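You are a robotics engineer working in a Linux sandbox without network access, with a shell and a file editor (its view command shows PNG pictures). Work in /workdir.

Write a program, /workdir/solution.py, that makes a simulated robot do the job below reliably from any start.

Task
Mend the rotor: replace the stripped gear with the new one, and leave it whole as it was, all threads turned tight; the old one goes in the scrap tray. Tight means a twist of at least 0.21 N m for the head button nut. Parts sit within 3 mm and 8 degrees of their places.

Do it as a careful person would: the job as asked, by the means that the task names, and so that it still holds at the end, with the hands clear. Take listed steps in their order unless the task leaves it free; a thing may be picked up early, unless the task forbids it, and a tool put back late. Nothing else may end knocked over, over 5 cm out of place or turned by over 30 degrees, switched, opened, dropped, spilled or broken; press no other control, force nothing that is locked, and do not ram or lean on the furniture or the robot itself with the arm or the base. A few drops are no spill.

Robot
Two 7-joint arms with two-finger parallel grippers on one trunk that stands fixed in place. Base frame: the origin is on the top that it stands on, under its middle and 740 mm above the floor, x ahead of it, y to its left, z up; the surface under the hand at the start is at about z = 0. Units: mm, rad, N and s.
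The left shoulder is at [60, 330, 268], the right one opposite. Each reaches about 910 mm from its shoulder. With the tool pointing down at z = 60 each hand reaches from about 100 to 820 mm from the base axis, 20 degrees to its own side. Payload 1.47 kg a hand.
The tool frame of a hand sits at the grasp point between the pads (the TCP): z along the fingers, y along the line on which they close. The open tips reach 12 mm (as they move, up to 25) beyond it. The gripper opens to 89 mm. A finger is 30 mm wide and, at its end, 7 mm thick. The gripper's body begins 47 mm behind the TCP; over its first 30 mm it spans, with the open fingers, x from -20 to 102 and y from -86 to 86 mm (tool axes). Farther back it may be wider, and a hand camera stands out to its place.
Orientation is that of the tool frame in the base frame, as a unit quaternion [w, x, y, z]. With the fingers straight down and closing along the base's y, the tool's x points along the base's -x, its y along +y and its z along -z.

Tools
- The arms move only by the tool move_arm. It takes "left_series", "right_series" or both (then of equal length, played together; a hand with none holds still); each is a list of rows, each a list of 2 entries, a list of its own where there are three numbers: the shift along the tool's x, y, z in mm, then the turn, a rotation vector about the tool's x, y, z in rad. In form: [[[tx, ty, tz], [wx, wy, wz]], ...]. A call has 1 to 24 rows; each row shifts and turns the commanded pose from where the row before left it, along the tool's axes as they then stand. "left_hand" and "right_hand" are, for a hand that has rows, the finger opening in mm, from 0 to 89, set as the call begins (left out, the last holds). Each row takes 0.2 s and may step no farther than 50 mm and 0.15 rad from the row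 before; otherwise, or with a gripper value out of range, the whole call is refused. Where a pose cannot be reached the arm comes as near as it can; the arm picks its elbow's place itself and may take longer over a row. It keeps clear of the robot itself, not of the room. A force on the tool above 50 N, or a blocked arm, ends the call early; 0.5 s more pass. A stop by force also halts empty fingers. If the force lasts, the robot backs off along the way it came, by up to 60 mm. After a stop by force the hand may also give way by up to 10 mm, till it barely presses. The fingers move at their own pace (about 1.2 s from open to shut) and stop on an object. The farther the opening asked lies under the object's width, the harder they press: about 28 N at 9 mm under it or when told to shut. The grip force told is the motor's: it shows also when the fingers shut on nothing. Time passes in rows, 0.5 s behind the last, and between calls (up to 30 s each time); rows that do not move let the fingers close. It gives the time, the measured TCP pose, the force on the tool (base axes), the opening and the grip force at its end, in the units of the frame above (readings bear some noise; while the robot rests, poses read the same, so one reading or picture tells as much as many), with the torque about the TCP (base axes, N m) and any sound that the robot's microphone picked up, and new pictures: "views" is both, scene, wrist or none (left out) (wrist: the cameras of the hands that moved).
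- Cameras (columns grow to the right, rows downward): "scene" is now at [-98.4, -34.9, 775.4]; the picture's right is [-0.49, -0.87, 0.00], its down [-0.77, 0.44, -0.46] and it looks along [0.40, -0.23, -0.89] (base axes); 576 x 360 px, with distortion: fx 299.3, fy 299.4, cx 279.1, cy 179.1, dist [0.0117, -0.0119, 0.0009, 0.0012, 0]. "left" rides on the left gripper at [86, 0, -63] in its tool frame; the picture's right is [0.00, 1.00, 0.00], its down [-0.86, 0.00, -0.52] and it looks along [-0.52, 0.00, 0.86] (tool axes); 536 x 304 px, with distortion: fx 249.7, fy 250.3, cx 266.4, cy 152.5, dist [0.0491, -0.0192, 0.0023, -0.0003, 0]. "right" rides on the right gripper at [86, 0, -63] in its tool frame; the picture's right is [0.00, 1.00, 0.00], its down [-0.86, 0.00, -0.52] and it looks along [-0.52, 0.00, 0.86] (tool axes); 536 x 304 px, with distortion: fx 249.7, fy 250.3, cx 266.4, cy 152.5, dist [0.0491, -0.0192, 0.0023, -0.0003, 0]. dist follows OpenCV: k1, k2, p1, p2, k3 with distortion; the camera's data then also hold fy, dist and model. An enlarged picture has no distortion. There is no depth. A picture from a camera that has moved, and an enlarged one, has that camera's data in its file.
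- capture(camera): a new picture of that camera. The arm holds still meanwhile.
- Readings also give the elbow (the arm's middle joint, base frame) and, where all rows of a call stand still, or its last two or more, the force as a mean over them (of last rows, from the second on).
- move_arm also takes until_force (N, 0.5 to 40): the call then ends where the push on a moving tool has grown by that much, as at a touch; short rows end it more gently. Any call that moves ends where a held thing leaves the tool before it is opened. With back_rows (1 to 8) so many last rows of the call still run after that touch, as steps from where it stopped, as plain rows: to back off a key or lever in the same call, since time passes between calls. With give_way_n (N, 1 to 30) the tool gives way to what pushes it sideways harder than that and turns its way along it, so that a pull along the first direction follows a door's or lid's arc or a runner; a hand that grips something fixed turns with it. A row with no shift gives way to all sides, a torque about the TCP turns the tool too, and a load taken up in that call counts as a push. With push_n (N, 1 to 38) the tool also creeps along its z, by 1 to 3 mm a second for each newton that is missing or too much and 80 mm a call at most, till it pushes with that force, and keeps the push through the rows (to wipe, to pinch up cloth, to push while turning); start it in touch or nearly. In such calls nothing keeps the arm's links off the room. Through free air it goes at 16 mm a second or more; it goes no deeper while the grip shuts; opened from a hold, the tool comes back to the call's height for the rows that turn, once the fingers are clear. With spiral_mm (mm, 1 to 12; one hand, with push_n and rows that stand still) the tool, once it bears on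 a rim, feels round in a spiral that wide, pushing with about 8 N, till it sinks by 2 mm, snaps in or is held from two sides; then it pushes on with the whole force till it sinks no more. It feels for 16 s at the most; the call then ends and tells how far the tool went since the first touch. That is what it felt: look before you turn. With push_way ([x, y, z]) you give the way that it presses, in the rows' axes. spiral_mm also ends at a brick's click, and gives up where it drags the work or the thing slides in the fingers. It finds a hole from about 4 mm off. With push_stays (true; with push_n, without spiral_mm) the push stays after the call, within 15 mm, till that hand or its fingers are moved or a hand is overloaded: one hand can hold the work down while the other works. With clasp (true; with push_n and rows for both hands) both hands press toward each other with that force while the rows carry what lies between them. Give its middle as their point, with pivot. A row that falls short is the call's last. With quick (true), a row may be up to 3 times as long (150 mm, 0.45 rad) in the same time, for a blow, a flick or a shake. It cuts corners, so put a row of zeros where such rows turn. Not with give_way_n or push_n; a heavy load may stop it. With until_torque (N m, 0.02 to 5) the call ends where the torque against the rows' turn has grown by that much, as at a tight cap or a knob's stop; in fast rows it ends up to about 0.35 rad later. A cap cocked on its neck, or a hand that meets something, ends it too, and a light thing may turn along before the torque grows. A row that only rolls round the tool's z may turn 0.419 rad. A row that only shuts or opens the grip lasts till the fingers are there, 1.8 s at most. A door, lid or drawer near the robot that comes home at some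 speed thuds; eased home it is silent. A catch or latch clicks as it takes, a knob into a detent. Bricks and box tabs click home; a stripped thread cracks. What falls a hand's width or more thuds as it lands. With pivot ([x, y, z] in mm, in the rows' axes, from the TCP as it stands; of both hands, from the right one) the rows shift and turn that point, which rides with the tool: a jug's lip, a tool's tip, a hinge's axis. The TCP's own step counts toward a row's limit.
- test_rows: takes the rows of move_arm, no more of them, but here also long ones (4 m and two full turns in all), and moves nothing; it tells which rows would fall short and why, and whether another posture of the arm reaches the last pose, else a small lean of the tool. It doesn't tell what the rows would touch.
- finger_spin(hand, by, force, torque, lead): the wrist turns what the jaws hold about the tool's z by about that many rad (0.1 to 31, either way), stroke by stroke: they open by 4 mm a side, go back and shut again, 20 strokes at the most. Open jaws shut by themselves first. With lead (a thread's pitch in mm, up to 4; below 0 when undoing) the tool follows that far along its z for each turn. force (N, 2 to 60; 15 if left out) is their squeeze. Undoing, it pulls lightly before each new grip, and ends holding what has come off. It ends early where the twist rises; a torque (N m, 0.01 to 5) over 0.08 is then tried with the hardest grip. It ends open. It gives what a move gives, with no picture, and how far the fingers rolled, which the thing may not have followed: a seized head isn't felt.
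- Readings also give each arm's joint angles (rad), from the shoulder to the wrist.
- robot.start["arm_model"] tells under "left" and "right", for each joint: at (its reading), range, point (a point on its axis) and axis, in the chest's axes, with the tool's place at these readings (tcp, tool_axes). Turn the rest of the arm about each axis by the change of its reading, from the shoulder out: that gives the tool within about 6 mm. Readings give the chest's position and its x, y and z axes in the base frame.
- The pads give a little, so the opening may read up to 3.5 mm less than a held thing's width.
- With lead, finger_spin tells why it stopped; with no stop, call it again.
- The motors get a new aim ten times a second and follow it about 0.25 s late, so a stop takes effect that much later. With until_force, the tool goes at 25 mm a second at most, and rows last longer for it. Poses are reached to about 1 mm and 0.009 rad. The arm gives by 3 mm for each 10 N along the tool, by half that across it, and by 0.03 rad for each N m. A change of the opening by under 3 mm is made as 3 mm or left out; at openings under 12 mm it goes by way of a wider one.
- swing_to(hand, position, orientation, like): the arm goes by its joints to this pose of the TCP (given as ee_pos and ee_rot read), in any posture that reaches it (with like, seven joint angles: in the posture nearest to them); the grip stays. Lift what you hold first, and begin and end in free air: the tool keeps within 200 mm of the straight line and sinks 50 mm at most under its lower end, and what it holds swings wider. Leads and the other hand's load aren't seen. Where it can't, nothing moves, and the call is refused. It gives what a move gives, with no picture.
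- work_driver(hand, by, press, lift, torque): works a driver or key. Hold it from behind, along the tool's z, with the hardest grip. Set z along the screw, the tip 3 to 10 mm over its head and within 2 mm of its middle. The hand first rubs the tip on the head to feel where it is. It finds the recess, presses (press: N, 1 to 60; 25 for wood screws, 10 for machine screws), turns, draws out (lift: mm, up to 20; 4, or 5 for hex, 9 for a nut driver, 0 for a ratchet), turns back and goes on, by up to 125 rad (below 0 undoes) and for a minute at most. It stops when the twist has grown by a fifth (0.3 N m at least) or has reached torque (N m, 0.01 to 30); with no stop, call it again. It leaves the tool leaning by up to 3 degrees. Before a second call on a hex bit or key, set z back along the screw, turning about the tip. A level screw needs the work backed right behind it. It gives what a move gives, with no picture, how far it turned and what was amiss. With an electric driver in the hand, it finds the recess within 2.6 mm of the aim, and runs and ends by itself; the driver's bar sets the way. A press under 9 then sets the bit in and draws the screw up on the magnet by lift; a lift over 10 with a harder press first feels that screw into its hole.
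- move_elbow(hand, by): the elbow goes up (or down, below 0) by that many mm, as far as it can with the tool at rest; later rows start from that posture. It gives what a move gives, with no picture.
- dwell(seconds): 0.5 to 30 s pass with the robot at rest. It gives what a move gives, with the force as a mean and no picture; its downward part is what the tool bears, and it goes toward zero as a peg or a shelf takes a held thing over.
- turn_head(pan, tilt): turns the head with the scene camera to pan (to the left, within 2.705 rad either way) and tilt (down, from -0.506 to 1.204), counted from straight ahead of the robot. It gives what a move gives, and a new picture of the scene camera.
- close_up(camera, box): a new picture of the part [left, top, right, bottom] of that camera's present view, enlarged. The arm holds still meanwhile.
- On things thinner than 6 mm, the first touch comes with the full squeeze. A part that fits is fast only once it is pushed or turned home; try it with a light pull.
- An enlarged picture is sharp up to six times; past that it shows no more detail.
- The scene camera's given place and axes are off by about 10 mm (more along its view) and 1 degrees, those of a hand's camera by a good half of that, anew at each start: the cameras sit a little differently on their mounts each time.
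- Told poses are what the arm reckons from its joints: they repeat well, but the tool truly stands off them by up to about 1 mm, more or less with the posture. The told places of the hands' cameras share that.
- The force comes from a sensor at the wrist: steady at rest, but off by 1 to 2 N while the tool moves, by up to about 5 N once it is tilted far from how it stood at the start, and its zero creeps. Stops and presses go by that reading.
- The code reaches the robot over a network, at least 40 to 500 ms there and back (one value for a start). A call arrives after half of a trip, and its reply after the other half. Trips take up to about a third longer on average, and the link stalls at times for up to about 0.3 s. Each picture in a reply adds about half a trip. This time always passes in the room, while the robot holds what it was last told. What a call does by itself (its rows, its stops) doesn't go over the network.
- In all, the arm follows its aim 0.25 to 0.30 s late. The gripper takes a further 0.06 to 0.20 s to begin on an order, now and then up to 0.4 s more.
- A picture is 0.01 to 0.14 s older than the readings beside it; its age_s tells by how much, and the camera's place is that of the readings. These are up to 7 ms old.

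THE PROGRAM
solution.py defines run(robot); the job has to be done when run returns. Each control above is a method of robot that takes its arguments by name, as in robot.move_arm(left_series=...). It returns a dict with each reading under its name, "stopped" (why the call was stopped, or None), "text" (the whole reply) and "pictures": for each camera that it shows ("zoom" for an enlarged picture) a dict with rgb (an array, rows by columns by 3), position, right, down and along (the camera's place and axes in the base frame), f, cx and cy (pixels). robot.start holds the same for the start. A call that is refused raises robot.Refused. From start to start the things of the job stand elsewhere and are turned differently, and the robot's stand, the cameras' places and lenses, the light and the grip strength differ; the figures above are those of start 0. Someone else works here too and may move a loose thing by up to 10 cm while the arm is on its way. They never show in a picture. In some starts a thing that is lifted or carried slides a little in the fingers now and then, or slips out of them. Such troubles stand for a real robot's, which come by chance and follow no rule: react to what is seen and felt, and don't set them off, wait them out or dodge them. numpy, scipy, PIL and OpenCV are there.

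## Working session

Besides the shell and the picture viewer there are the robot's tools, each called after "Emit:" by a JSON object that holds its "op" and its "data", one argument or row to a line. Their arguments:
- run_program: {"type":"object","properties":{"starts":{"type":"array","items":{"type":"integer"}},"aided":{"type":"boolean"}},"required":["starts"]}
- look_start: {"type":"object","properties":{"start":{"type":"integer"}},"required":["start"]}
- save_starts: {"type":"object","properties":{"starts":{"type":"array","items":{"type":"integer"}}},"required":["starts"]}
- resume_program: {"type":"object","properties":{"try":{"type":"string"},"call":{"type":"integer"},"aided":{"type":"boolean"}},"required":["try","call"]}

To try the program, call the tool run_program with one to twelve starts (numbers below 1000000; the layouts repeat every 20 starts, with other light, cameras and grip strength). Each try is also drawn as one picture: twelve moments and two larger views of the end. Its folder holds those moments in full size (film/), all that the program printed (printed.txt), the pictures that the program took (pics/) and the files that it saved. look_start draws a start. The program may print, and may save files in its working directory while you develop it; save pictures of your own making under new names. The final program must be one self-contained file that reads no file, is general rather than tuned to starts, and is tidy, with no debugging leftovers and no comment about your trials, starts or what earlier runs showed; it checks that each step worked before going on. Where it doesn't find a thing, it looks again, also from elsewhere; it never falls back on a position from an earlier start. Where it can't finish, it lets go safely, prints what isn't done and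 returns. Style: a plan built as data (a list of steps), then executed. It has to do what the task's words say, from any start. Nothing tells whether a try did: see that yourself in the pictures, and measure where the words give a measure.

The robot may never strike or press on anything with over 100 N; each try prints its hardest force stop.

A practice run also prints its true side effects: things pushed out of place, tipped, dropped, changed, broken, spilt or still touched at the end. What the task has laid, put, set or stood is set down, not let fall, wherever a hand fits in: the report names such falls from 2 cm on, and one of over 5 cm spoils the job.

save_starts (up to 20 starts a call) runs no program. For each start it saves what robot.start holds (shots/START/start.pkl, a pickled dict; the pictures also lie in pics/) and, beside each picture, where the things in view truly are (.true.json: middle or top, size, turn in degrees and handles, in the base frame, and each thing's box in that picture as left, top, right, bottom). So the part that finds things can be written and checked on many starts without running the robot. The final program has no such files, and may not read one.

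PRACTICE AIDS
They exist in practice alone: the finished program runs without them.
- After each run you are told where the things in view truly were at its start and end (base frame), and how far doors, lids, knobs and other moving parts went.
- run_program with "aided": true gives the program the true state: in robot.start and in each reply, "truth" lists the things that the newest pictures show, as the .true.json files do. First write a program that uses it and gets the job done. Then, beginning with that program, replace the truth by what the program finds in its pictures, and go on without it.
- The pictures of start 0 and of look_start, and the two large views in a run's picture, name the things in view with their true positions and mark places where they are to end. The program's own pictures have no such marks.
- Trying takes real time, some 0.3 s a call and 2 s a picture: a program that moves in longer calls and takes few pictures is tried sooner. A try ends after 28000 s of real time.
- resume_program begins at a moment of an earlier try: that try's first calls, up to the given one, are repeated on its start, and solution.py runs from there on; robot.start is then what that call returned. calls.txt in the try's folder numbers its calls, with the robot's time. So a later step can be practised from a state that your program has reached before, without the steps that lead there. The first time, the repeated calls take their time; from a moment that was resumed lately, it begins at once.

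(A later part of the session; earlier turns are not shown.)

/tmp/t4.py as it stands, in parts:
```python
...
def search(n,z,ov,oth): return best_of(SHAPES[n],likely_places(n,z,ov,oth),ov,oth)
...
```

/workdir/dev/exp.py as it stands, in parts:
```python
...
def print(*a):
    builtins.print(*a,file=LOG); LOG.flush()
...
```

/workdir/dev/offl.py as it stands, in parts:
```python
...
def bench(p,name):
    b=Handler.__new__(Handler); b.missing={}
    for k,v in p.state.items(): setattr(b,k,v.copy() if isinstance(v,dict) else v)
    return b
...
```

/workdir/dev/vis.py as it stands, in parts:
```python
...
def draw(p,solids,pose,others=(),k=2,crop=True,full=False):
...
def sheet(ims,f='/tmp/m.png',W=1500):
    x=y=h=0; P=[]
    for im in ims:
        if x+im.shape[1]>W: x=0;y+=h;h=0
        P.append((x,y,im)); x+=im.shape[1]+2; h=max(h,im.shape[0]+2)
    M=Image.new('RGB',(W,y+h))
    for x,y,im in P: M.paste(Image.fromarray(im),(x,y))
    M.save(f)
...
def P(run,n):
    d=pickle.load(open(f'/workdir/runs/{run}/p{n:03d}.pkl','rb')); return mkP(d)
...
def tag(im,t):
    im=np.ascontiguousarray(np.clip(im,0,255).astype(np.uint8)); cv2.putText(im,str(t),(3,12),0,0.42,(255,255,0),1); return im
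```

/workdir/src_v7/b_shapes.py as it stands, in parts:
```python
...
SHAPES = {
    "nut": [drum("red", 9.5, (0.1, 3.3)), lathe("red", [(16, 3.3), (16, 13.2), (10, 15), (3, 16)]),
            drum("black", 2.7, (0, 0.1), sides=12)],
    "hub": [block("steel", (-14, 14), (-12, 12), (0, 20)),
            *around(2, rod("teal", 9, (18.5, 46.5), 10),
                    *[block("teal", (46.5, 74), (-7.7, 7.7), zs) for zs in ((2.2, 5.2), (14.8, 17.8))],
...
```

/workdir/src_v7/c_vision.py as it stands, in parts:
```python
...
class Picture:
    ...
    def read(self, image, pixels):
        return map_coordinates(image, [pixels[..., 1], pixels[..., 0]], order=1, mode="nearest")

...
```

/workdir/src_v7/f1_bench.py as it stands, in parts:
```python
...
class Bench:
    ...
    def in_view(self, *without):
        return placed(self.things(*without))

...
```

```bash
cd /workdir && cat src/b_shapes.py; cat src/e_arm.py
```

```text
# ---------------------------------------------------------------- shapes

class Solid:
    """A convex piece of a thing."""

    def __init__(self, colour, points):
        hull = ConvexHull(points)
        self.colour = colour
        self.points = hull.points[hull.vertices]
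        self.planes = np.unique(hull.equations.round(4), axis=0)

    def moved(self, pose):
        return Solid(self.colour, carry(pose, self.points))

    def depth(self, origin, rays):
        """How far along each ray it is met; infinite where it is missed."""
        gap = -(self.planes[:, :3] @ origin + self.planes[:, 3])
        rate = rays @ self.planes[:, :3].T
        rate[np.abs(rate) < 1e-9] = 1e-9
        reach = gap / rate
        enter = np.where(rate < 0, reach, 0).max(1)
        leave = np.where(rate > 0, reach, np.inf).min(1)
        return np.where(enter < leave, enter, np.inf)


def block(colour, xs, ys, zs):
    return Solid(colour, [(x, y, z) for x in xs for y in ys for z in zs])


def lathe(colour, rings, x=0.0, y=0.0, sides=24):
    angles = np.arange(sides) * 2 * np.pi / sides
    return Solid(colour, [(x + r * np.cos(a), y + r * np.sin(a), z) for r, z in rings for a in angles])


def drum(colour, radius, zs, x=0.0, y=0.0, sides=24):
    return lathe(colour, [(radius, z) for z in zs], x, y, sides)


def rod(colour, radius, span, z, yaw=0.0):
    return drum(colour, radius, span, sides=16).moved(upright(0, 0, z, yaw) @ frame(turn=(0, np.pi / 2, 0)))


def around(count, *solids):
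    return [s.moved(upright(0, 0, 0, 2 * np.pi * k / count)) for k in range(count) for s in solids]


def rounded_square(colour, half, corner, zs):
    angles = np.radians(np.arange(0, 91, 30))
    rim = [(half - corner + corner * np.cos(a), half - corner + corner * np.sin(a)) for a in angles]
    return Solid(colour, [(i * x, j * y, z) for x, y in rim for i in (-1, 1) for j in (-1, 1) for z in zs])


def corners(solids):
    return np.concatenate([solid.points for solid in solids])


def centred(solids, pose):
    """The pose shifted so that the solids stand on the level 0, their middle over the origin."""
    points = carry(pose, corners(solids))
    return frame(-np.append((points.min(0) + points.max(0))[:2] / 2, points[:, 2].min())) @ pose


def lying(name, roll, yaw=0.0):
    """A part's body when it has been turned by yaw and then rolled over by roll, in degrees."""
    body = [solid for solid in SHAPES[name] if solid.colour != "plain"]
    pose = centred(body, frame(turn=(np.radians(roll), 0, 0)) @ upright(0, 0, 0, np.radians(yaw)))
    return [solid.moved(pose) for solid in body]


SHAPES = {
    "nut": [drum("red", 9.5, (0.1, 3.3)), lathe("red", [(16, 3.3), (16, 13.2), (10, 15), (3, 16)]),
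            drum("black", 2.7, (0, 0.1), sides=12)],
    "hub": [block("steel", (-14, 14), (-12, 12), (0, 20)),
            *around(2, rod("teal", 9, (18.5, 46.5), 10),
                    *[block("teal", (46.5, 74), (-7.7, 7.7), zs) for zs in ((2.2, 5.2), (14.8, 17.8))],
                    drum("steel", 2.2, (2, 18), x=66, sides=12), drum("steel", 4, (17.8, 19.4), x=66, sides=12))],
    "driver": [drum("brass", 12, (0.5, 14)), *around(2, block("dark", (-4, 24), (12, 15.5), (4, 10)))],
    "swashplate": [drum("steel", 8.5, (0, 2.3)), drum("blue", 22, (2.3, 12.3)), drum("plain", 15, (12.3, 16.6)),
                   drum("steel", 16.3, (16.6, 18.2)), drum("brass", 8, (18.2, 23.2)),
                   rod("plain", 1.8, (22, 46), 5.8, np.pi / 2)],
    "bridge": [block("red", (-8.5, 8.5), (15, 36), (0, 9)), block("red", (-76, 76), (-15, 15), (0, 9)),
               drum("steel", 12, (9, 14)), block("plain", (-8, 8), (36, 40), (0, 34)),
               *around(2, drum("hole", 3, (9, 9.1), x=67.2, sides=12))],
    "collar": [drum("brass", 9.9, (0, 13.4))],
    "old gear": [drum("tan", 49, (0, 8), sides=40), drum("plain", 14, (8, 22))],
    "new gear": [drum("plain", 49.3, (0, 7.9), sides=40), drum("white", 49.3, (7.9, 8), sides=40),
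                 drum("plain", 13, (8, 22)), *around(6, drum("hole", 8.5, (8, 8.1), x=30, sides=16))],
    "tray": [rounded_square("red", 70, 13, (0, 24.5))],
    "stand": [block("dark", (-85, 85), (-60, 60), (0, 15)), block("brass", (-30, 30), (-62, -53), (15, 15.2)),
              drum("plain", 36, (26, 34)), drum("plain", 5, (34, 157), sides=8),
              *around(2, drum("plain", 6, (15, 83), x=67, sides=8))],
    "board": [block("grey", (-365, 365), (-140, 140), (0, 9))],
}
# The turn after which a thing looks the same again; 0 for a round one.
PERIODS = {"nut": 0, "collar": 0, "swashplate": 0, "old gear": 0, "new gear": np.pi / 3, "tray": np.pi / 2,
           "hub": np.pi, "driver": np.pi, "board": np.pi, "bridge": 2 * np.pi, "stand": 2 * np.pi}

# A fallen part counts as a shape of its own for each way it can lie. On its side, its top faces along -y.
LIES = {name: [f"{name} on its side", f"{name} on its back"]
        for name in ("nut", "hub", "driver", "swashplate", "bridge")}
LIES["collar"] = ["collar on its side"]
for part, lies in LIES.items():
    for lie, roll in zip(lies, (90, 180)):
        SHAPES[lie] = lying(part, roll, -54 if lie == "driver on its side" else 0)
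        PERIODS[lie] = PERIODS[part] if roll == 180 else np.pi
# Overturned, the bridge is propped up by its guide. Its frame is put under the tab that bears the guide.
SHAPES["bridge on its back"] = [solid.moved(frame((0, 21, 0))) for solid in lying("bridge", 157)]

BOARD_TOP = 9.0
TRAY_FLOOR = 4.0
MAST_TOP = 157.0
SEATS = {"old gear": 34, "collar": 56, "bridge": 70, "swashplate": 84, "driver": 108, "hub": 126, "nut": 146}
SEATS["new gear"] = SEATS["old gear"]


def tip_reach(gap):
    """How far the finger tips reach beyond the TCP at an opening."""
    return np.interp(gap, [0, 21, 30, 44, 60, 89], [24.8, 25.4, 25.1, 24.0, 21.4, 12.6])


def fingers(gap, spare):
    """Both fingers in the tool frame, grown by spare."""
    tip, pad = tip_reach(gap), gap / 2
    rows = [(tip + spare, 7), (tip - 15, 13), (tip - 40, 27), (-47, 45)]
    return around(2, Solid("hand", [(x, y, z) for x in (-15 - spare, 15 + spare) for z, thick in rows
                                    for y in (pad - spare / 2, pad + thick + spare)]))


# ---------------------------------------------------------------- the arm

CRUISE = 240.0
SHOULDER_HEIGHT = 268.0
REACH = 688.0  # from the shoulder to the back of the hand
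ELBOW_ROOM = 220.0  # to be kept from a shoulder
STILL = np.zeros(6)


class Trouble(Exception):
    """Something kept a step from being done."""


class OutOfReach(Trouble):
    """The arm did not get all the way."""


def rows_along(path):
    """The shift and the turn from each pose of a path to the next."""
    moves = [inverse(a) @ b for a, b in zip(path, path[1:])]
    return np.array([np.append(move[:3, 3], turn_of(move)) for move in moves])


class Arm:
    def __init__(self, robot, side):
        self.robot, self.side = robot, side
        self.shoulder = np.array([60.0, 330.0 if side == "left" else -330.0])
        self.note(robot.start)
        self.aim = self.pose

    def note(self, reply):
        w, x, y, z = reply[self.side + "_ee_rot"]
        self.pose = frame(reply[self.side + "_ee_pos"], Rotation.from_quat([x, y, z, w]).as_rotvec())
        self.twist = reply[self.side + "_moment"][2]
        self.gap = reply[self.side + "_finger_gap"]
        self.squeezing = reply[self.side + "_grasp_force"] > 6
        self.elbow, self.joints = np.array(reply[self.side + "_elbow"]), np.array(reply[self.side + "_joint angles"])
        self.stopped = reply.get("stopped")

    def bearing(self, point):
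        return np.arctan2(*(point[1::-1] - self.shoulder[::-1]))

    def easy_heading(self, point):
        """The heading at which the wrist is in the middle of its range."""
        return self.bearing(point) + np.pi

    def wrist(self, tool):
        return wrap(heading_of(tool) - self.easy_heading(tool[:3, 3]))

    def within_reach(self, tool):
        """The nearest pose at that height with the arm neither stretched nor crowded by a shoulder or the trunk."""
        camera, body, back, other = (100, 0, -70), (0, 0, -150), (0, 0, -250), self.shoulder * (1, -1)
        height = carry(tool, back)[2] - SHOULDER_HEIGHT
        shortest, longest = np.interp(height, (60, 210), (205, 170)), np.sqrt(REACH ** 2 - height ** 2)
        for point, centre, least, most in ((back, other, ELBOW_ROOM, np.inf), (camera, other, 165, np.inf),
                                           (body, (0, 0), 120, np.inf), (back, self.shoulder, shortest, longest)):
            out = np.append(carry(tool, point)[:2] - centre, 0)
            span = np.linalg.norm(out)
            tool = frame(out / span * (np.clip(span, least, most) - span)) @ tool
        return tool

    def strain(self, tool):
        """How far a pose lies outside of what the arm is sure to reach."""
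        outward = (upright(0, 0, 0, -self.bearing(tool[:3, 3])) @ tool)[0, 2]  # would straighten the wrist
        return (distance(tool, self.within_reach(tool))
                + 300 * (max(abs(self.wrist(tool)) - 2.3, 0) + max(outward - 0.5, 0)))

    def manages(self, *goals):
        """Ask the robot whether it could go through these poses."""
        path = [self.aim]
        for goal in goals:
            way = self.line(path[-1], goal, 45)
            path += [way[len(way) // 3], way[2 * len(way) // 3], goal]
        reply = self.robot.test_rows(**{self.side + "_series": rows_along(path).reshape(-1, 2, 3).tolist()})
        return "fall short" not in reply["text"]

    def play(self, rows, gap=None, **options):
        """Run rows of a shift and a turn each; true if they ran to their end."""
        if gap is not None:
            options[self.side + "_hand"] = float(gap)
        for first in range(0, len(rows), 24):
            batch = np.array(rows[first:first + 24], float)
            self.note(self.robot.move_arm(**{self.side + "_series": batch.reshape(-1, 2, 3).tolist()}, **options))
            for row in batch:
                self.aim = nudged(self.aim, row)
            if self.stopped:
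                break
        off = inverse(self.pose) @ self.aim
        if self.stopped or "give_way_n" in options or "push_n" in options:
            self.aim = self.pose
        else:
            self.aim = self.pose @ frame(off[:3, 3].clip(-0.8, 0.8), turn_of(off).clip(-0.006, 0.006))
        return not self.stopped

    def line(self, start, goal, step):
        """Poses along a straight line, turning the way that the wrist can."""
        spin = self.wrist(goal) - self.wrist(start) + self.bearing(goal[:3, 3]) - self.bearing(start[:3, 3])
        lean = turn_of(inverse(start) @ frame(turn=-spin * UP) @ goal)
        count = int(np.ceil(max(distance(start, goal) / step, (abs(spin) + np.linalg.norm(lean)) / 0.14, 1)))
        path = []
        for share in np.linspace(0, 1, count + 1):
            path.append(frame(turn=share * spin * UP) @ start @ frame(turn=share * lean))
            path[-1][:3, 3] = start[:3, 3] + share * (goal[:3, 3] - start[:3, 3])
        return path

    def go(self, goal, step=45.0, by_way_of=(), **options):
        path = [self.aim]
        for pose in [*by_way_of, goal]:
            path += self.line(path[-1], pose, step)[1:]
        return self.play(rows_along(path), **options)

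    def move(self, goal, step=45.0, by_way_of=(), gap=None):
        """Move through free air."""
        arrived = self.go(goal, step, by_way_of, gap=gap)
        if arrived and distance(self.pose, goal) > 1.2:
            arrived = self.go(goal, step)
        if not arrived:
            raise Trouble(self.stopped)
        if distance(self.pose, goal) > 6:
            raise OutOfReach("a place is out of reach")

    def above(self, tool):
        return self.within_reach(at_height(tool, max(tool[2, 3], CRUISE)))

    def rise(self, step=45.0):
        if self.pose[2, 3] < CRUISE - 10:
            self.move(self.above(self.aim), step)

    def lift_elbow(self):
        """Bring the elbow over the arm's line, from where long moves do not wind up the shoulder."""
        if abs(np.sin(self.bearing(self.elbow) - self.bearing(carry(self.pose, (0, 0, -250))))
               * np.linalg.norm(self.elbow[:2] - self.shoulder)) > 40:
            self.note(self.robot.move_elbow(hand=self.side, by=200))

    def wound_up(self):
        return np.abs(self.joints[[2, 4]]).max() > 1.7

    def travel(self, goal, gap=None):
        """Go over everything on the table to the goal."""
        self.rise()
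        self.lift_elbow()
        if goal[2, 3] < CRUISE - 10:
            self.move(self.above(goal), gap=gap)
        self.move(goal, gap=gap)

    def feel(self, goal, force):
        """Go slowly toward the goal; true if something was touched on the way."""
        return not self.go(goal, until_force=force)

    def land(self, goal, beyond, force):
        """Go down, softly past the pose at which a touch is expected and by beyond at most; true if it came."""
        softly = [raised(goal, height) for height in range(4, -5, -1) if goal[2, 3] + height < self.aim[2, 3]]
        return not self.go(raised(goal, -beyond), by_way_of=softly, until_force=force)

    def grip(self, gap):
        self.play([STILL], gap)

    def grip_fixed(self, gap):
        """Close on something that cannot move, letting the hand centre itself on it."""
        self.play([STILL] * 8, gap, give_way_n=2)

    def roll(self, angle, advance=0.0, **options):
        count = int(np.ceil(abs(angle) / 0.4))
        return self.play([(0, 0, advance / count, 0, 0, angle / count)] * count, **options)

    def press(self, rows, force, **options):
        """Run rows while pushing straight down."""
        self.play(rows, push_n=force, push_way=(-self.aim[2, :3]).tolist(), **options)

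    def unwind(self, goal):
        """Rise, and swing to a high pose in a plain posture."""
        self.go(self.within_reach(at_height(self.aim, max(self.aim[2, 3], 400))))
        x, y, z, w = Rotation.from_matrix(goal[:3, :3]).as_quat().tolist()
        posture = [float(self.bearing(goal[:3, 3])), -0.5, 0.2, 2.3, 0.1, 1.2, float(-self.wrist(goal))]
        self.note(self.robot.swing_to(hand=self.side, position=goal[:3, 3].tolist(), orientation=[w, x, y, z],
                                      like=posture))
        self.aim = self.pose


class Eye:
    """The camera on an arm."""

    def __init__(self, arm, load):
        self.arm, self.load, self.lens = arm, load, Lens()
        data = arm.robot.start["pictures"][arm.side]
        self.mount = inverse(arm.pose) @ told_pose(data)
        self.focal, self.centre = data["f"], np.array([data["cx"], data["cy"]])
        self.size = np.array(data["rgb"].shape[1::-1], float)

    def viewpoint(self, point, heading, span, elevation):
        """The tool pose from which the camera looks at a point from span away."""
        tool = pointing_down(heading, np.arcsin(self.mount[2, 2]) - elevation)
        camera = tool @ self.mount
        tool[:3, 3] = point - span * camera[:3, 2] - camera[:3, 3]
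        return self.arm.within_reach(tool)

    def take(self, points):
        """A picture enlarged as far as it still shows all the points."""
        local = carry(inverse(self.arm.pose @ self.mount), points)
        pixels = (self.centre + self.focal * local[:, :2] / np.maximum(local[:, 2:], 1)).clip(0, self.size)
        half = self.size / 2 * np.clip((np.ptp(pixels, axis=0) / self.size).max(), 0.25, 1)
        middle = ((pixels.min(0) + pixels.max(0)) / 2).clip(half, self.size - half)
        reply = self.arm.robot.close_up(camera=self.arm.side, box=np.append(middle - half, middle + half).tolist())
        picture = Picture(reply["pictures"]["zoom"], self.arm.pose, self.arm.gap, self.lens)
        picture.load = self.load()
        return picture

    def take_shape(self, solids, pose, spare):
        points = carry(pose, corners(solids))
        return self.take(np.concatenate([points + spare * np.array(way) for way in
                                         ((1, 0, 0), (-1, 0, 0), (0, 1, 0), (0, -1, 0))]))
```

```bash
cd /workdir && cat > /tmp/v1.py <<'E'
import sys; sys.path.insert(0,'/workdir/dev')
from offl import *
ims=[]
for run,ns in (('054_start132',(36,37,50,51)),('054_start130',(49,58,59,60))):
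    for n in ns:
        p=P(run,n); b=bench(p,'new gear')
        pose=b.loose['new gear']
        ims.append(tag(draw(p,SHAPES['new gear'],pose,b.in_view('new gear','tray'),k=1,crop=False),f'{run[-3:]} {n} {p.label[-1]}'))
sheet(ims,W=1620)
E
python3 /tmp/v1.py
```

```text
(no output)
```

View /tmp/m.png

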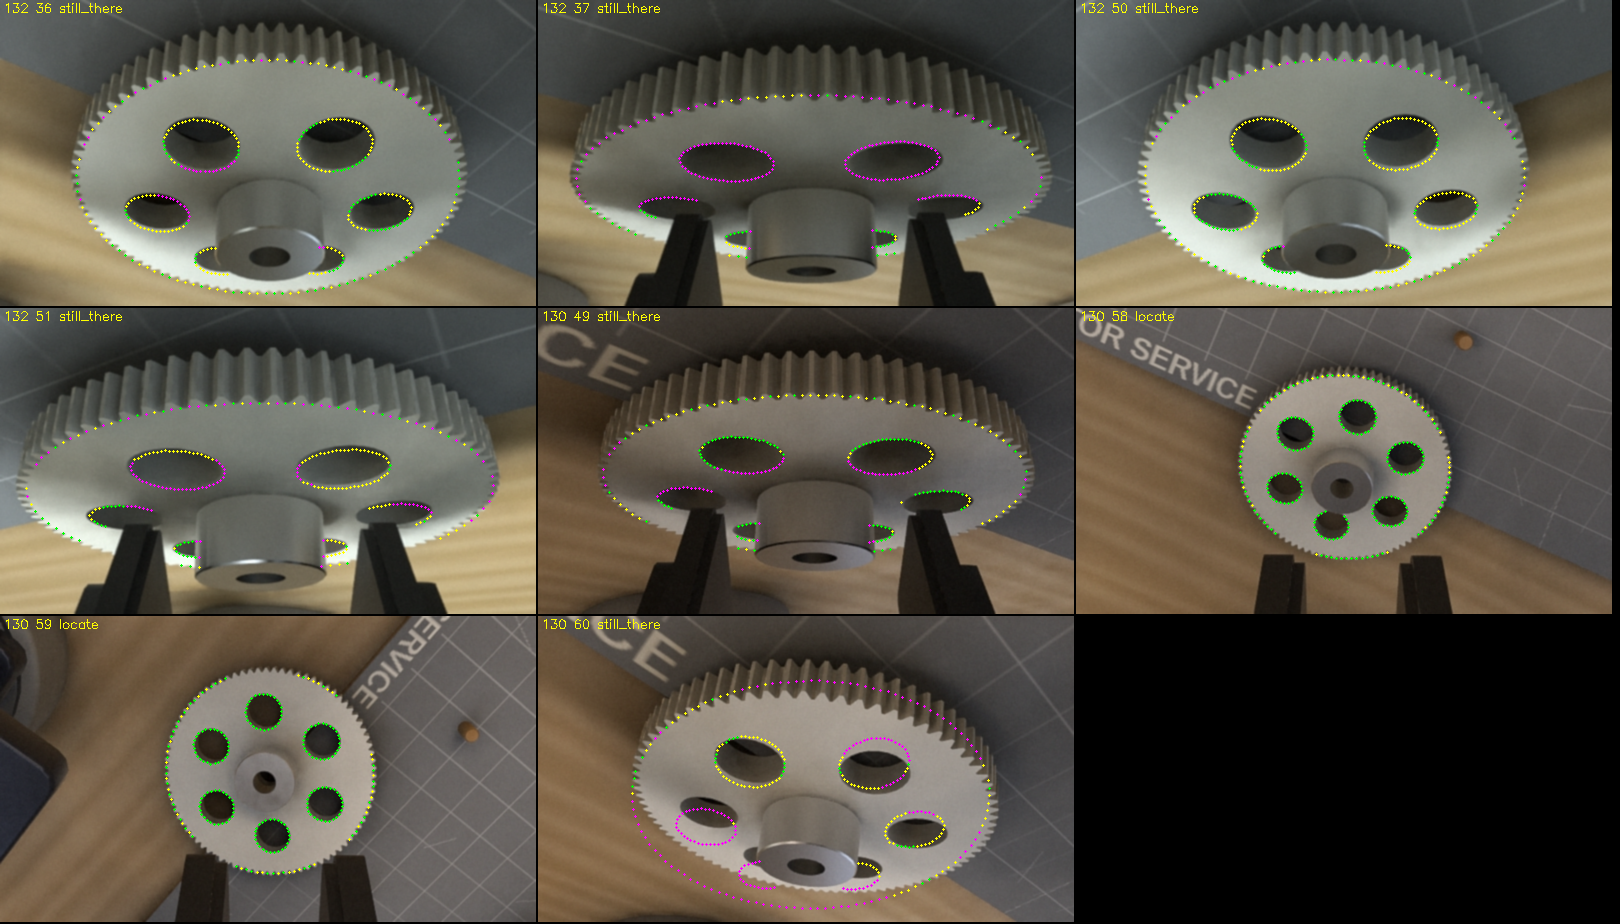

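```bash
cd /workdir && cat > /tmp/st.py <<'E'
import re,glob,numpy as np,collections
rows=[]
for f in sorted(glob.glob('runs/0[2-9]*/log.txt')):
    L=open(f).read().split('\n'); tilt={}
    for i,l in enumerate(L):
        if l.strip().startswith('~'):
            for m in re.finditer(r'([a-z ]+) \[[^\]]*\] tilt (-?\d+)',l): tilt[m.group(1).strip()]=int(m.group(2))
        m=re.match(r' *> settled (.*?) \[',l)
        if m:
            fs=[re.search(r'agree ([\d.]+) .*-> \[(.*)\]',x) for x in L[i+1:i+5]]
            if all(fs):
                a=float(fs[2].group(1)); lean=float(fs[2].group(2).split()[-1]); fl=float(fs[3].group(1))
                n=m.group(1)
                rows.append((f.split('/')[1],n,a,lean,fl,tilt.get(n.split(' on its')[0])))
print(len(rows))
by=collections.defaultdict(list)
for r in rows:
    if ' on its' in r[1] or r[5] is None: continue
    by[r[1],'flat' if r[5]<3 else 'lean' if r[5]<30 else 'over'].append(r)
for k in sorted(by):
    if k[1]=='over': continue
    R=by[k]; d=np.array([(r[2]-r[4],r[3],r[4]) for r in R if r[2]>0.42 or r[4]>0.42])
    if not len(d): continue
    print(k,len(d),'diff pct',np.percentile(d[:,0],[0,10,50,90,100]).round(2),'lean',np.percentile(d[:,1],[0,10,50,90,99,100]).round(1),'flat',np.percentile(d[:,2],[0,10,50,100]).round(2))
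print('leaning, flat accepted:')
for k in by:
    if k[1]=='lean':
        for r in by[k]:
            if r[4]>min(r[2]-0.2,0.5) and r[4]>0.42: print(r)
print('flat, would be taken for leaning (lean>5.7, diff>0.1):')
for k in by:
    if k[1]=='flat':
        for r in by[k]:
            if r[3]>5.7 and r[2]-r[4]>0.1 and r[2]>0.42: print(r)
E
python3 /tmp/st.py
```

```text
527
('bridge', 'flat') 25 diff pct [-0.1  -0.04  0.01  0.06  0.11] lean [0.5 0.7 3.8 6.5 7.  7.2] flat [0.61 0.67 0.79 0.88]
('collar', 'flat') 18 diff pct [-0.01  0.07  0.16  0.23  0.28] lean [ 3.  11.  17.5 19.5 20.  20.1] flat [0.52 0.57 0.64 0.81]
('driver', 'flat') 21 diff pct [-0.02 -0.01  0.    0.01  0.02] lean [0.6 0.6 1.6 3.5 5.  5.3] flat [0.6  0.63 0.67 0.74]
('hub', 'flat') 19 diff pct [-0.01  0.    0.    0.02  0.1 ] lean [0.  0.1 0.2 0.6 0.9 0.9] flat [0.8  0.84 0.86 0.9 ]
('new gear', 'flat') 16 diff pct [-0.02 -0.01  0.    0.01  0.01] lean [0.1 0.2 0.4 0.6 0.7 0.7] flat [0.83 0.84 0.86 0.88]
('new gear', 'lean') 15 diff pct [0.36 0.37 0.46 0.52 0.53] lean [7.8 8.5 9.5 9.7 9.7 9.7] flat [0.35 0.35 0.43 0.54]
('nut', 'flat') 29 diff pct [-0.02 -0.01  0.01  0.05  0.06] lean [ 0.6  1.7  5.3 11.9 13.3 13.5] flat [0.8  0.85 0.89 0.99]
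('old gear', 'flat') 32 diff pct [-0.01  0.    0.04  0.09  0.14] lean [0.3 0.6 1.  1.6 2.6 2.8] flat [0.55 0.57 0.65 0.68]
('swashplate', 'flat') 20 diff pct [-0.02 -0.01  0.    0.01  0.04] lean [0.2 0.3 0.6 0.9 1.  1. ] flat [0.83 0.86 0.9  0.93]
('tray', 'flat') 49 diff pct [-0.02 -0.01  0.    0.06  0.1 ] lean [0.2 0.5 0.7 1.  1.3 1.4] flat [0.78 0.86 0.97 1.  ]
leaning, flat accepted:
('054_start130', 'new gear', 0.9, 9.6, 0.54, 10)
('054_start130', 'new gear', 0.9, 9.5, 0.52, 10)
('054_start130', 'new gear', 0.88, 9.5, 0.51, 10)
flat, would be taken for leaning (lean>5.7, diff>0.1):
('045_start116', 'collar', 0.81, 18.4, 0.57, 0)
('045_start118', 'collar', 0.79, 13.5, 0.65, 0)
('045_start119', 'collar', 0.8, 16.9, 0.65, 0)
('045_start120', 'collar', 0.78, 16.9, 0.62, 0)
('054_start121', 'collar', 0.8, 19.1, 0.52, 0)
('054_start122', 'collar', 0.79, 19.5, 0.63, 0)
('054_start123', 'collar', 0.81, 16.3, 0.67, 0)
('054_start124', 'collar', 0.8, 19.6, 0.59, 0)
('054_start125', 'collar', 0.81, 19.0, 0.68, 0)
('054_start126', 'collar', 0.81, 19.3, 0.64, 0)
('054_start127', 'collar', 0.79, 20.1, 0.57, 0)
('054_start128', 'collar', 0.8, 15.6, 0.63, 0)
('054_start129', 'collar', 0.8, 18.2, 0.63, 0)
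('054_start130', 'collar', 0.79, 15.6, 0.67, 0)
('054_start131', 'collar', 0.8, 18.8, 0.66, 0)
('054_start127', 'bridge', 0.72, 6.5, 0.61, 0)
```

```bash
cd /workdir && cat > /tmp/st2.py <<'E'
import re,glob,numpy as np,collections
by=collections.defaultdict(list); bad=[]
for f in sorted(glob.glob('runs/0[3-9]*/log.txt')):
    L=open(f).read().split('\n')
    for i,l in enumerate(L):
        m=re.match(r' *> still_there (.*)',l)
        if m:
            n=m.group(1).strip(); kind='second' if '< reach_down' in L[i-1] else 'other'
            blk=L[i+1:i+8]; a=[re.search(r'agree ([\d.]+)',x) for x in blk]; a=next((float(x.group(1)) for x in a if x),None)
            pic=next((x.split()[1] for x in blk if x.strip().startswith('pic')),None)
            e=next((x for x in blk if '< still_there' in x),'')
            m=re.search(r'err \[(.*?)\]',e)
            if not m or a is None: continue
            err=np.array(m.group(1).split(),float); moved=np.hypot(*err[:2])>5
            by[n,kind,moved].append(a)
            if (not moved and a<0.4) or (moved and a>0.15): bad.append((f.split('/')[1],n,kind,pic,a,err.tolist(),'True' in e))
for k in sorted(by): print(k,len(by[k]),np.percentile(by[k],[0,2,10,50,100]).round(2))
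for b in bad: print(b)
E
python3 /tmp/st2.py
```

```text
('bridge', 'other', np.False_) 223 [0.27 0.65 0.73 0.79 0.91]
('bridge', 'other', np.True_) 9 [0.33 0.33 0.33 0.49 0.65]
('bridge', 'second', np.False_) 15 [0.56 0.57 0.6  0.75 0.86]
('collar', 'other', np.False_) 238 [0.33 0.37 0.6  0.81 0.98]
('collar', 'other', np.True_) 1 [0. 0. 0. 0. 0.]
('collar', 'second', np.False_) 12 [0.51 0.51 0.52 0.72 0.93]
('driver', 'other', np.False_) 249 [0.21 0.4  0.5  0.6  0.87]
('driver', 'other', np.True_) 1 [0.17 0.17 0.17 0.17 0.17]
('driver', 'second', np.False_) 11 [0.44 0.45 0.49 0.58 0.6 ]
('hub', 'other', np.False_) 214 [0.82 0.83 0.85 0.91 0.98]
('hub', 'other', np.True_) 2 [0. 0. 0. 0. 0.]
('hub', 'second', np.False_) 11 [0.82 0.82 0.83 0.87 0.93]
('new gear', 'other', np.False_) 151 [0.26 0.37 0.57 0.85 0.92]
('new gear', 'other', np.True_) 2 [0.02 0.02 0.02 0.03 0.04]
('new gear', 'second', np.False_) 15 [0.24 0.29 0.46 0.7  0.91]
('nut', 'other', np.False_) 258 [0.12 0.38 0.9  0.97 1.  ]
('nut', 'other', np.True_) 2 [0. 0. 0. 0. 0.]
('nut', 'second', np.False_) 13 [0.16 0.36 0.99 1.   1.  ]
('old gear', 'other', np.False_) 73 [0.39 0.47 0.55 0.62 0.71]
('swashplate', 'other', np.False_) 279 [0.68 0.83 0.89 0.92 1.  ]
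('swashplate', 'other', np.True_) 3 [0.   0.   0.   0.   0.03]
('swashplate', 'second', np.False_) 11 [0.91 0.91 0.93 0.95 0.98]
('033_start15', 'driver', 'other', '66', 0.38, [-0.5, 1.1, 0.0], True)
('037_start11', 'new gear', 'other', '14', 0.3, [0.2, 0.7, 0.0], True)
('040_start61', 'driver', 'other', '19', 0.36, [0.3, 0.7, 0.0], True)
('041_start12', 'driver', 'other', '19', 0.39, [-0.5, 0.6, 0.0], True)
('041_start61', 'collar', 'other', '85', 0.33, [-2.7, -1.0, 3.3], True)
('041_start61', 'new gear', 'other', '160', 0.37, [2.1, -0.2, 9.1], True)
('042_start84', 'collar', 'other', '27', 0.36, [-0.3, -0.4, 0.0], True)
('042_start84', 'old gear', 'other', '32', 0.39, [0.5, 0.9, 0.0], True)
('042_start84', 'collar', 'other', '47', 0.37, [-0.2, -0.1, 0.0], True)
('042_start90', 'driver', 'other', '24', 0.17, [17.3, -50.9, 0.0], False)
('044_start110', 'bridge', 'other', '134', 0.27, [-3.9, -1.1, 7.0], False)
('044_start112', 'collar', 'other', '87', 0.33, [-0.3, -3.6, 1.4], True)
('045_start114', 'nut', 'other', '21', 0.34, [0.6, -0.5, 5.0], True)
('045_start114', 'nut', 'other', '58', 0.24, [1.0, -0.7, 5.0], False)
('045_start114', 'nut', 'other', '106', 0.38, [0.7, -0.5, 5.0], True)
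('045_start114', 'nut', 'other', '119', 0.37, [0.9, -0.7, 5.0], True)
('045_start114', 'nut', 'other', '120', 0.12, [0.9, -0.7, 5.0], False)
('045_start117', 'collar', 'other', '77', 0.37, [-1.5, -1.2, 2.8], True)
('045_start117', 'collar', 'other', '78', 0.34, [-1.5, -1.2, 2.8], True)
('045_start118', 'bridge', 'other', '115', 0.65, [25.5, -9.7, 28.5], True)
('045_start118', 'bridge', 'other', '116', 0.55, [25.5, -9.7, 28.5], True)
('045_start118', 'bridge', 'other', '127', 0.55, [16.6, -22.4, 27.8], True)
('045_start118', 'bridge', 'other', '128', 0.56, [16.6, -22.4, 27.8], True)
('045_start118', 'bridge', 'other', '133', 0.49, [14.3, 26.6, 22.0], False)
('045_start118', 'bridge', 'other', '138', 0.47, [15.5, 23.9, 20.0], True)
('045_start118', 'bridge', 'other', '139', 0.33, [15.5, 23.9, 20.0], True)
('045_start118', 'bridge', 'other', '150', 0.47, [13.8, 23.2, 20.0], True)
('045_start118', 'bridge', 'other', '151', 0.33, [13.8, 23.2, 20.0], True)
('045_start120', 'driver', 'other', '37', 0.21, [1.9, 1.4, 0.0], False)
('053_start114', 'nut', 'other', '11', 0.34, [0.8, -0.6, 5.0], True)
('053_start114', 'nut', 'second', '12', 0.16, [0.8, -0.6, 5.0], False)
('053_start114', 'nut', 'other', '48', 0.38, [0.8, -0.7, 5.0], True)
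('054_start130', 'new gear', 'other', '60', 0.26, [0.1, -1.0, 11.0], False)
('054_start130', 'new gear', 'other', '71', 0.26, [0.1, -1.1, 11.0], False)
('054_start132', 'new gear', 'second', '37', 0.24, [1.2, 0.2, 9.8], False)
```

```bash
cd /workdir && cat dev/offs.py; sed -n 708,735p runs/054_start132/log.txt | cut -c1-170; cat dev/ed.py
```

```text
import sys; sys.path.insert(0,'/workdir/dev')
from offl import *
def handler(p,base):
    b=bench(p,'x'); b.failed=[]; a=Arm.__new__(Arm); a.shoulder=np.array([60.,-330]); b.arm=a
    ov=[P(base,n) for n in (1,2)]; st=next(q for q in map(lambda n:P(base,n),range(7,20)) if q.state['board'] is not None)
    for q in ov: q.lens=st.lens
    S=st.state; b.clutter=clutter_in(ov,S['board'],{'stand':S['stand'],**{n:S['stand']@T for n,T in S['stack'].items()},**S['loose']})
    b.reaches=lambda g: True
    return b
if __name__=='__main__':
    p=P('049_start118',36); b=handler(p,'045_start118'); n='bridge on its back'; del b.loose[n]
    b.held=n; b.grasp=GRASPS[n][0]; b.hold=inverse(b.grasp.tools[0]); b.tilt_hold(); tool=inverse(b.hold); print(tool.round(2))
    import inspect,textwrap
    src=open('/workdir/src/f2_hands.py').read(); src=textwrap.dedent(src[src.index('    def free_spot'):src.index('    def check_grip')])
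    src=src.replace("        for index in np.argsort(-merit)[:60]:","        I=np.argsort(-merit)[:60]; print(round(np.degrees(heading)),(space>5).sum(),[(spots[i,:2].astype(int).tolist(),round(space[i]),round(self.arm.wrist(frame(spots[i])@way@tool),1),round(self.arm.strain(raised(frame(spots[i])@way@tool,55)))) for i in I[::29]])\n        for index in I:")
    exec(src); 
    try: print(show(free_spot(b,n)))
    except Trouble as e: print(e)
    RAISED Trouble('there is no room for the new gear')
   RAISED Trouble('there is no room for the new gear')
  RAISED Trouble('there is no room for the new gear')
 RAISED Trouble('there is no room for the new gear')
> recover new gear
 #244 t476.0 move_ n4 d[0. 0. 0.] w[0. 0. 0.]  p[141.9,-72.0,66.5] F[-0.5,-0.4,-0.7] Mz-0.04 gap28.0/27.9 q[1.1,-0.3,-0.1,2.9,0.7,0.6,0.9] cpu1.7 
       DRIFT new gear [3.2 1.2 9.2] tilt 0 yaw 0
 #245 t478.5 move_ n9 d[ -70.5  -11.  -158.1] w[0. 0. 0.]  p[142.2,-71.9,240.4] F[-0.2,-0.1,-0.7] Mz-0.02 gap28.0/28.2 q[1.0,-0.8,-0.0,2.7,0.4,1.3,1.3]  
       ~ new gear [ 142.  -70.  191. -117.] tilt 9
       DRIFT new gear [3.  1.4 9.2] tilt 0 yaw 0
 > look_round
  #246 t481.2 move_ n10 d[ 110.6   79.3 -160.4] w[-0.08  0.78 -0.46]  p[241.7,-186.1,392.9] F[0.7,-0.2,-0.4] Mz0.02 gap28.0/28.3 q[0.9,-1.0,0.0,2.4,-0.3,1.5,0.9]  
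        ~ new gear [ 261. -186.  325.  -89.] tilt 54
        DRIFT new gear [-23.1  -0.2  33.9] tilt 1 yaw 1
  #247 t481.2 close_up 
     pic 52
  #248 t481.2 close_up 
     pic 53
  > spot bridge
      fit 6s/2p agree 0.85 d[-0.7 -0.6 -1.3] w[0.  0.  2.5] -> [299.3  46.6   7.7 -74.9   0. ]
      fit 6s/2p agree 0.76 d[ 0.8  0.5 -1.3] w[ 0.   0.  -1.8] -> [299.3  46.6   7.7 105.1   0. ]
      fit 6s/2p agree 0.44 d[ 9.   0.5 -0.1] w[ 0.   0.  -1.8] -> [302.9  32.5   8.9 105.1   0. ]
  < spot [299.3  46.6   7.7 -74.9   0. ] held new gear [ 270.1 -186.1  365.   -89.9   53.4] err [ 9.1 -0.1 40. ] -0.9
  > spot collar
  < spot  held new gear [ 270.1 -186.1  365.   -89.9   53.4] err [ 9.1 -0.1 40. ] -0.9
  > spot driver
      fit 3s/2p agree 0.73 d[-0.4  0.1 -0.1] w[0. 0. 2.] -> [333.7 127.7   8.9  60.5   0. ]
      fit 3s/2p agree 0.29 d[ 0.6 -0.7  0.1] w[ 0.  0. -1.] -> [320.5  68.8   9.1 106.2   0. ]
def sub(f,a,b):
    f='/workdir/'+f; s=open(f).read(); assert s.count(a)==1,(f,a,s.count(a)); open(f,'w').write(s.replace(a,b))
def between(f,a,b,new):
    f='/workdir/'+f; s=open(f).read(); assert s.count(a)==1,(f,a,s.count(a)); i=s.index(a); j=s.index(b,i+1) if b else len(s); open(f,'w').write(s[:i]+new+s[j:])
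```

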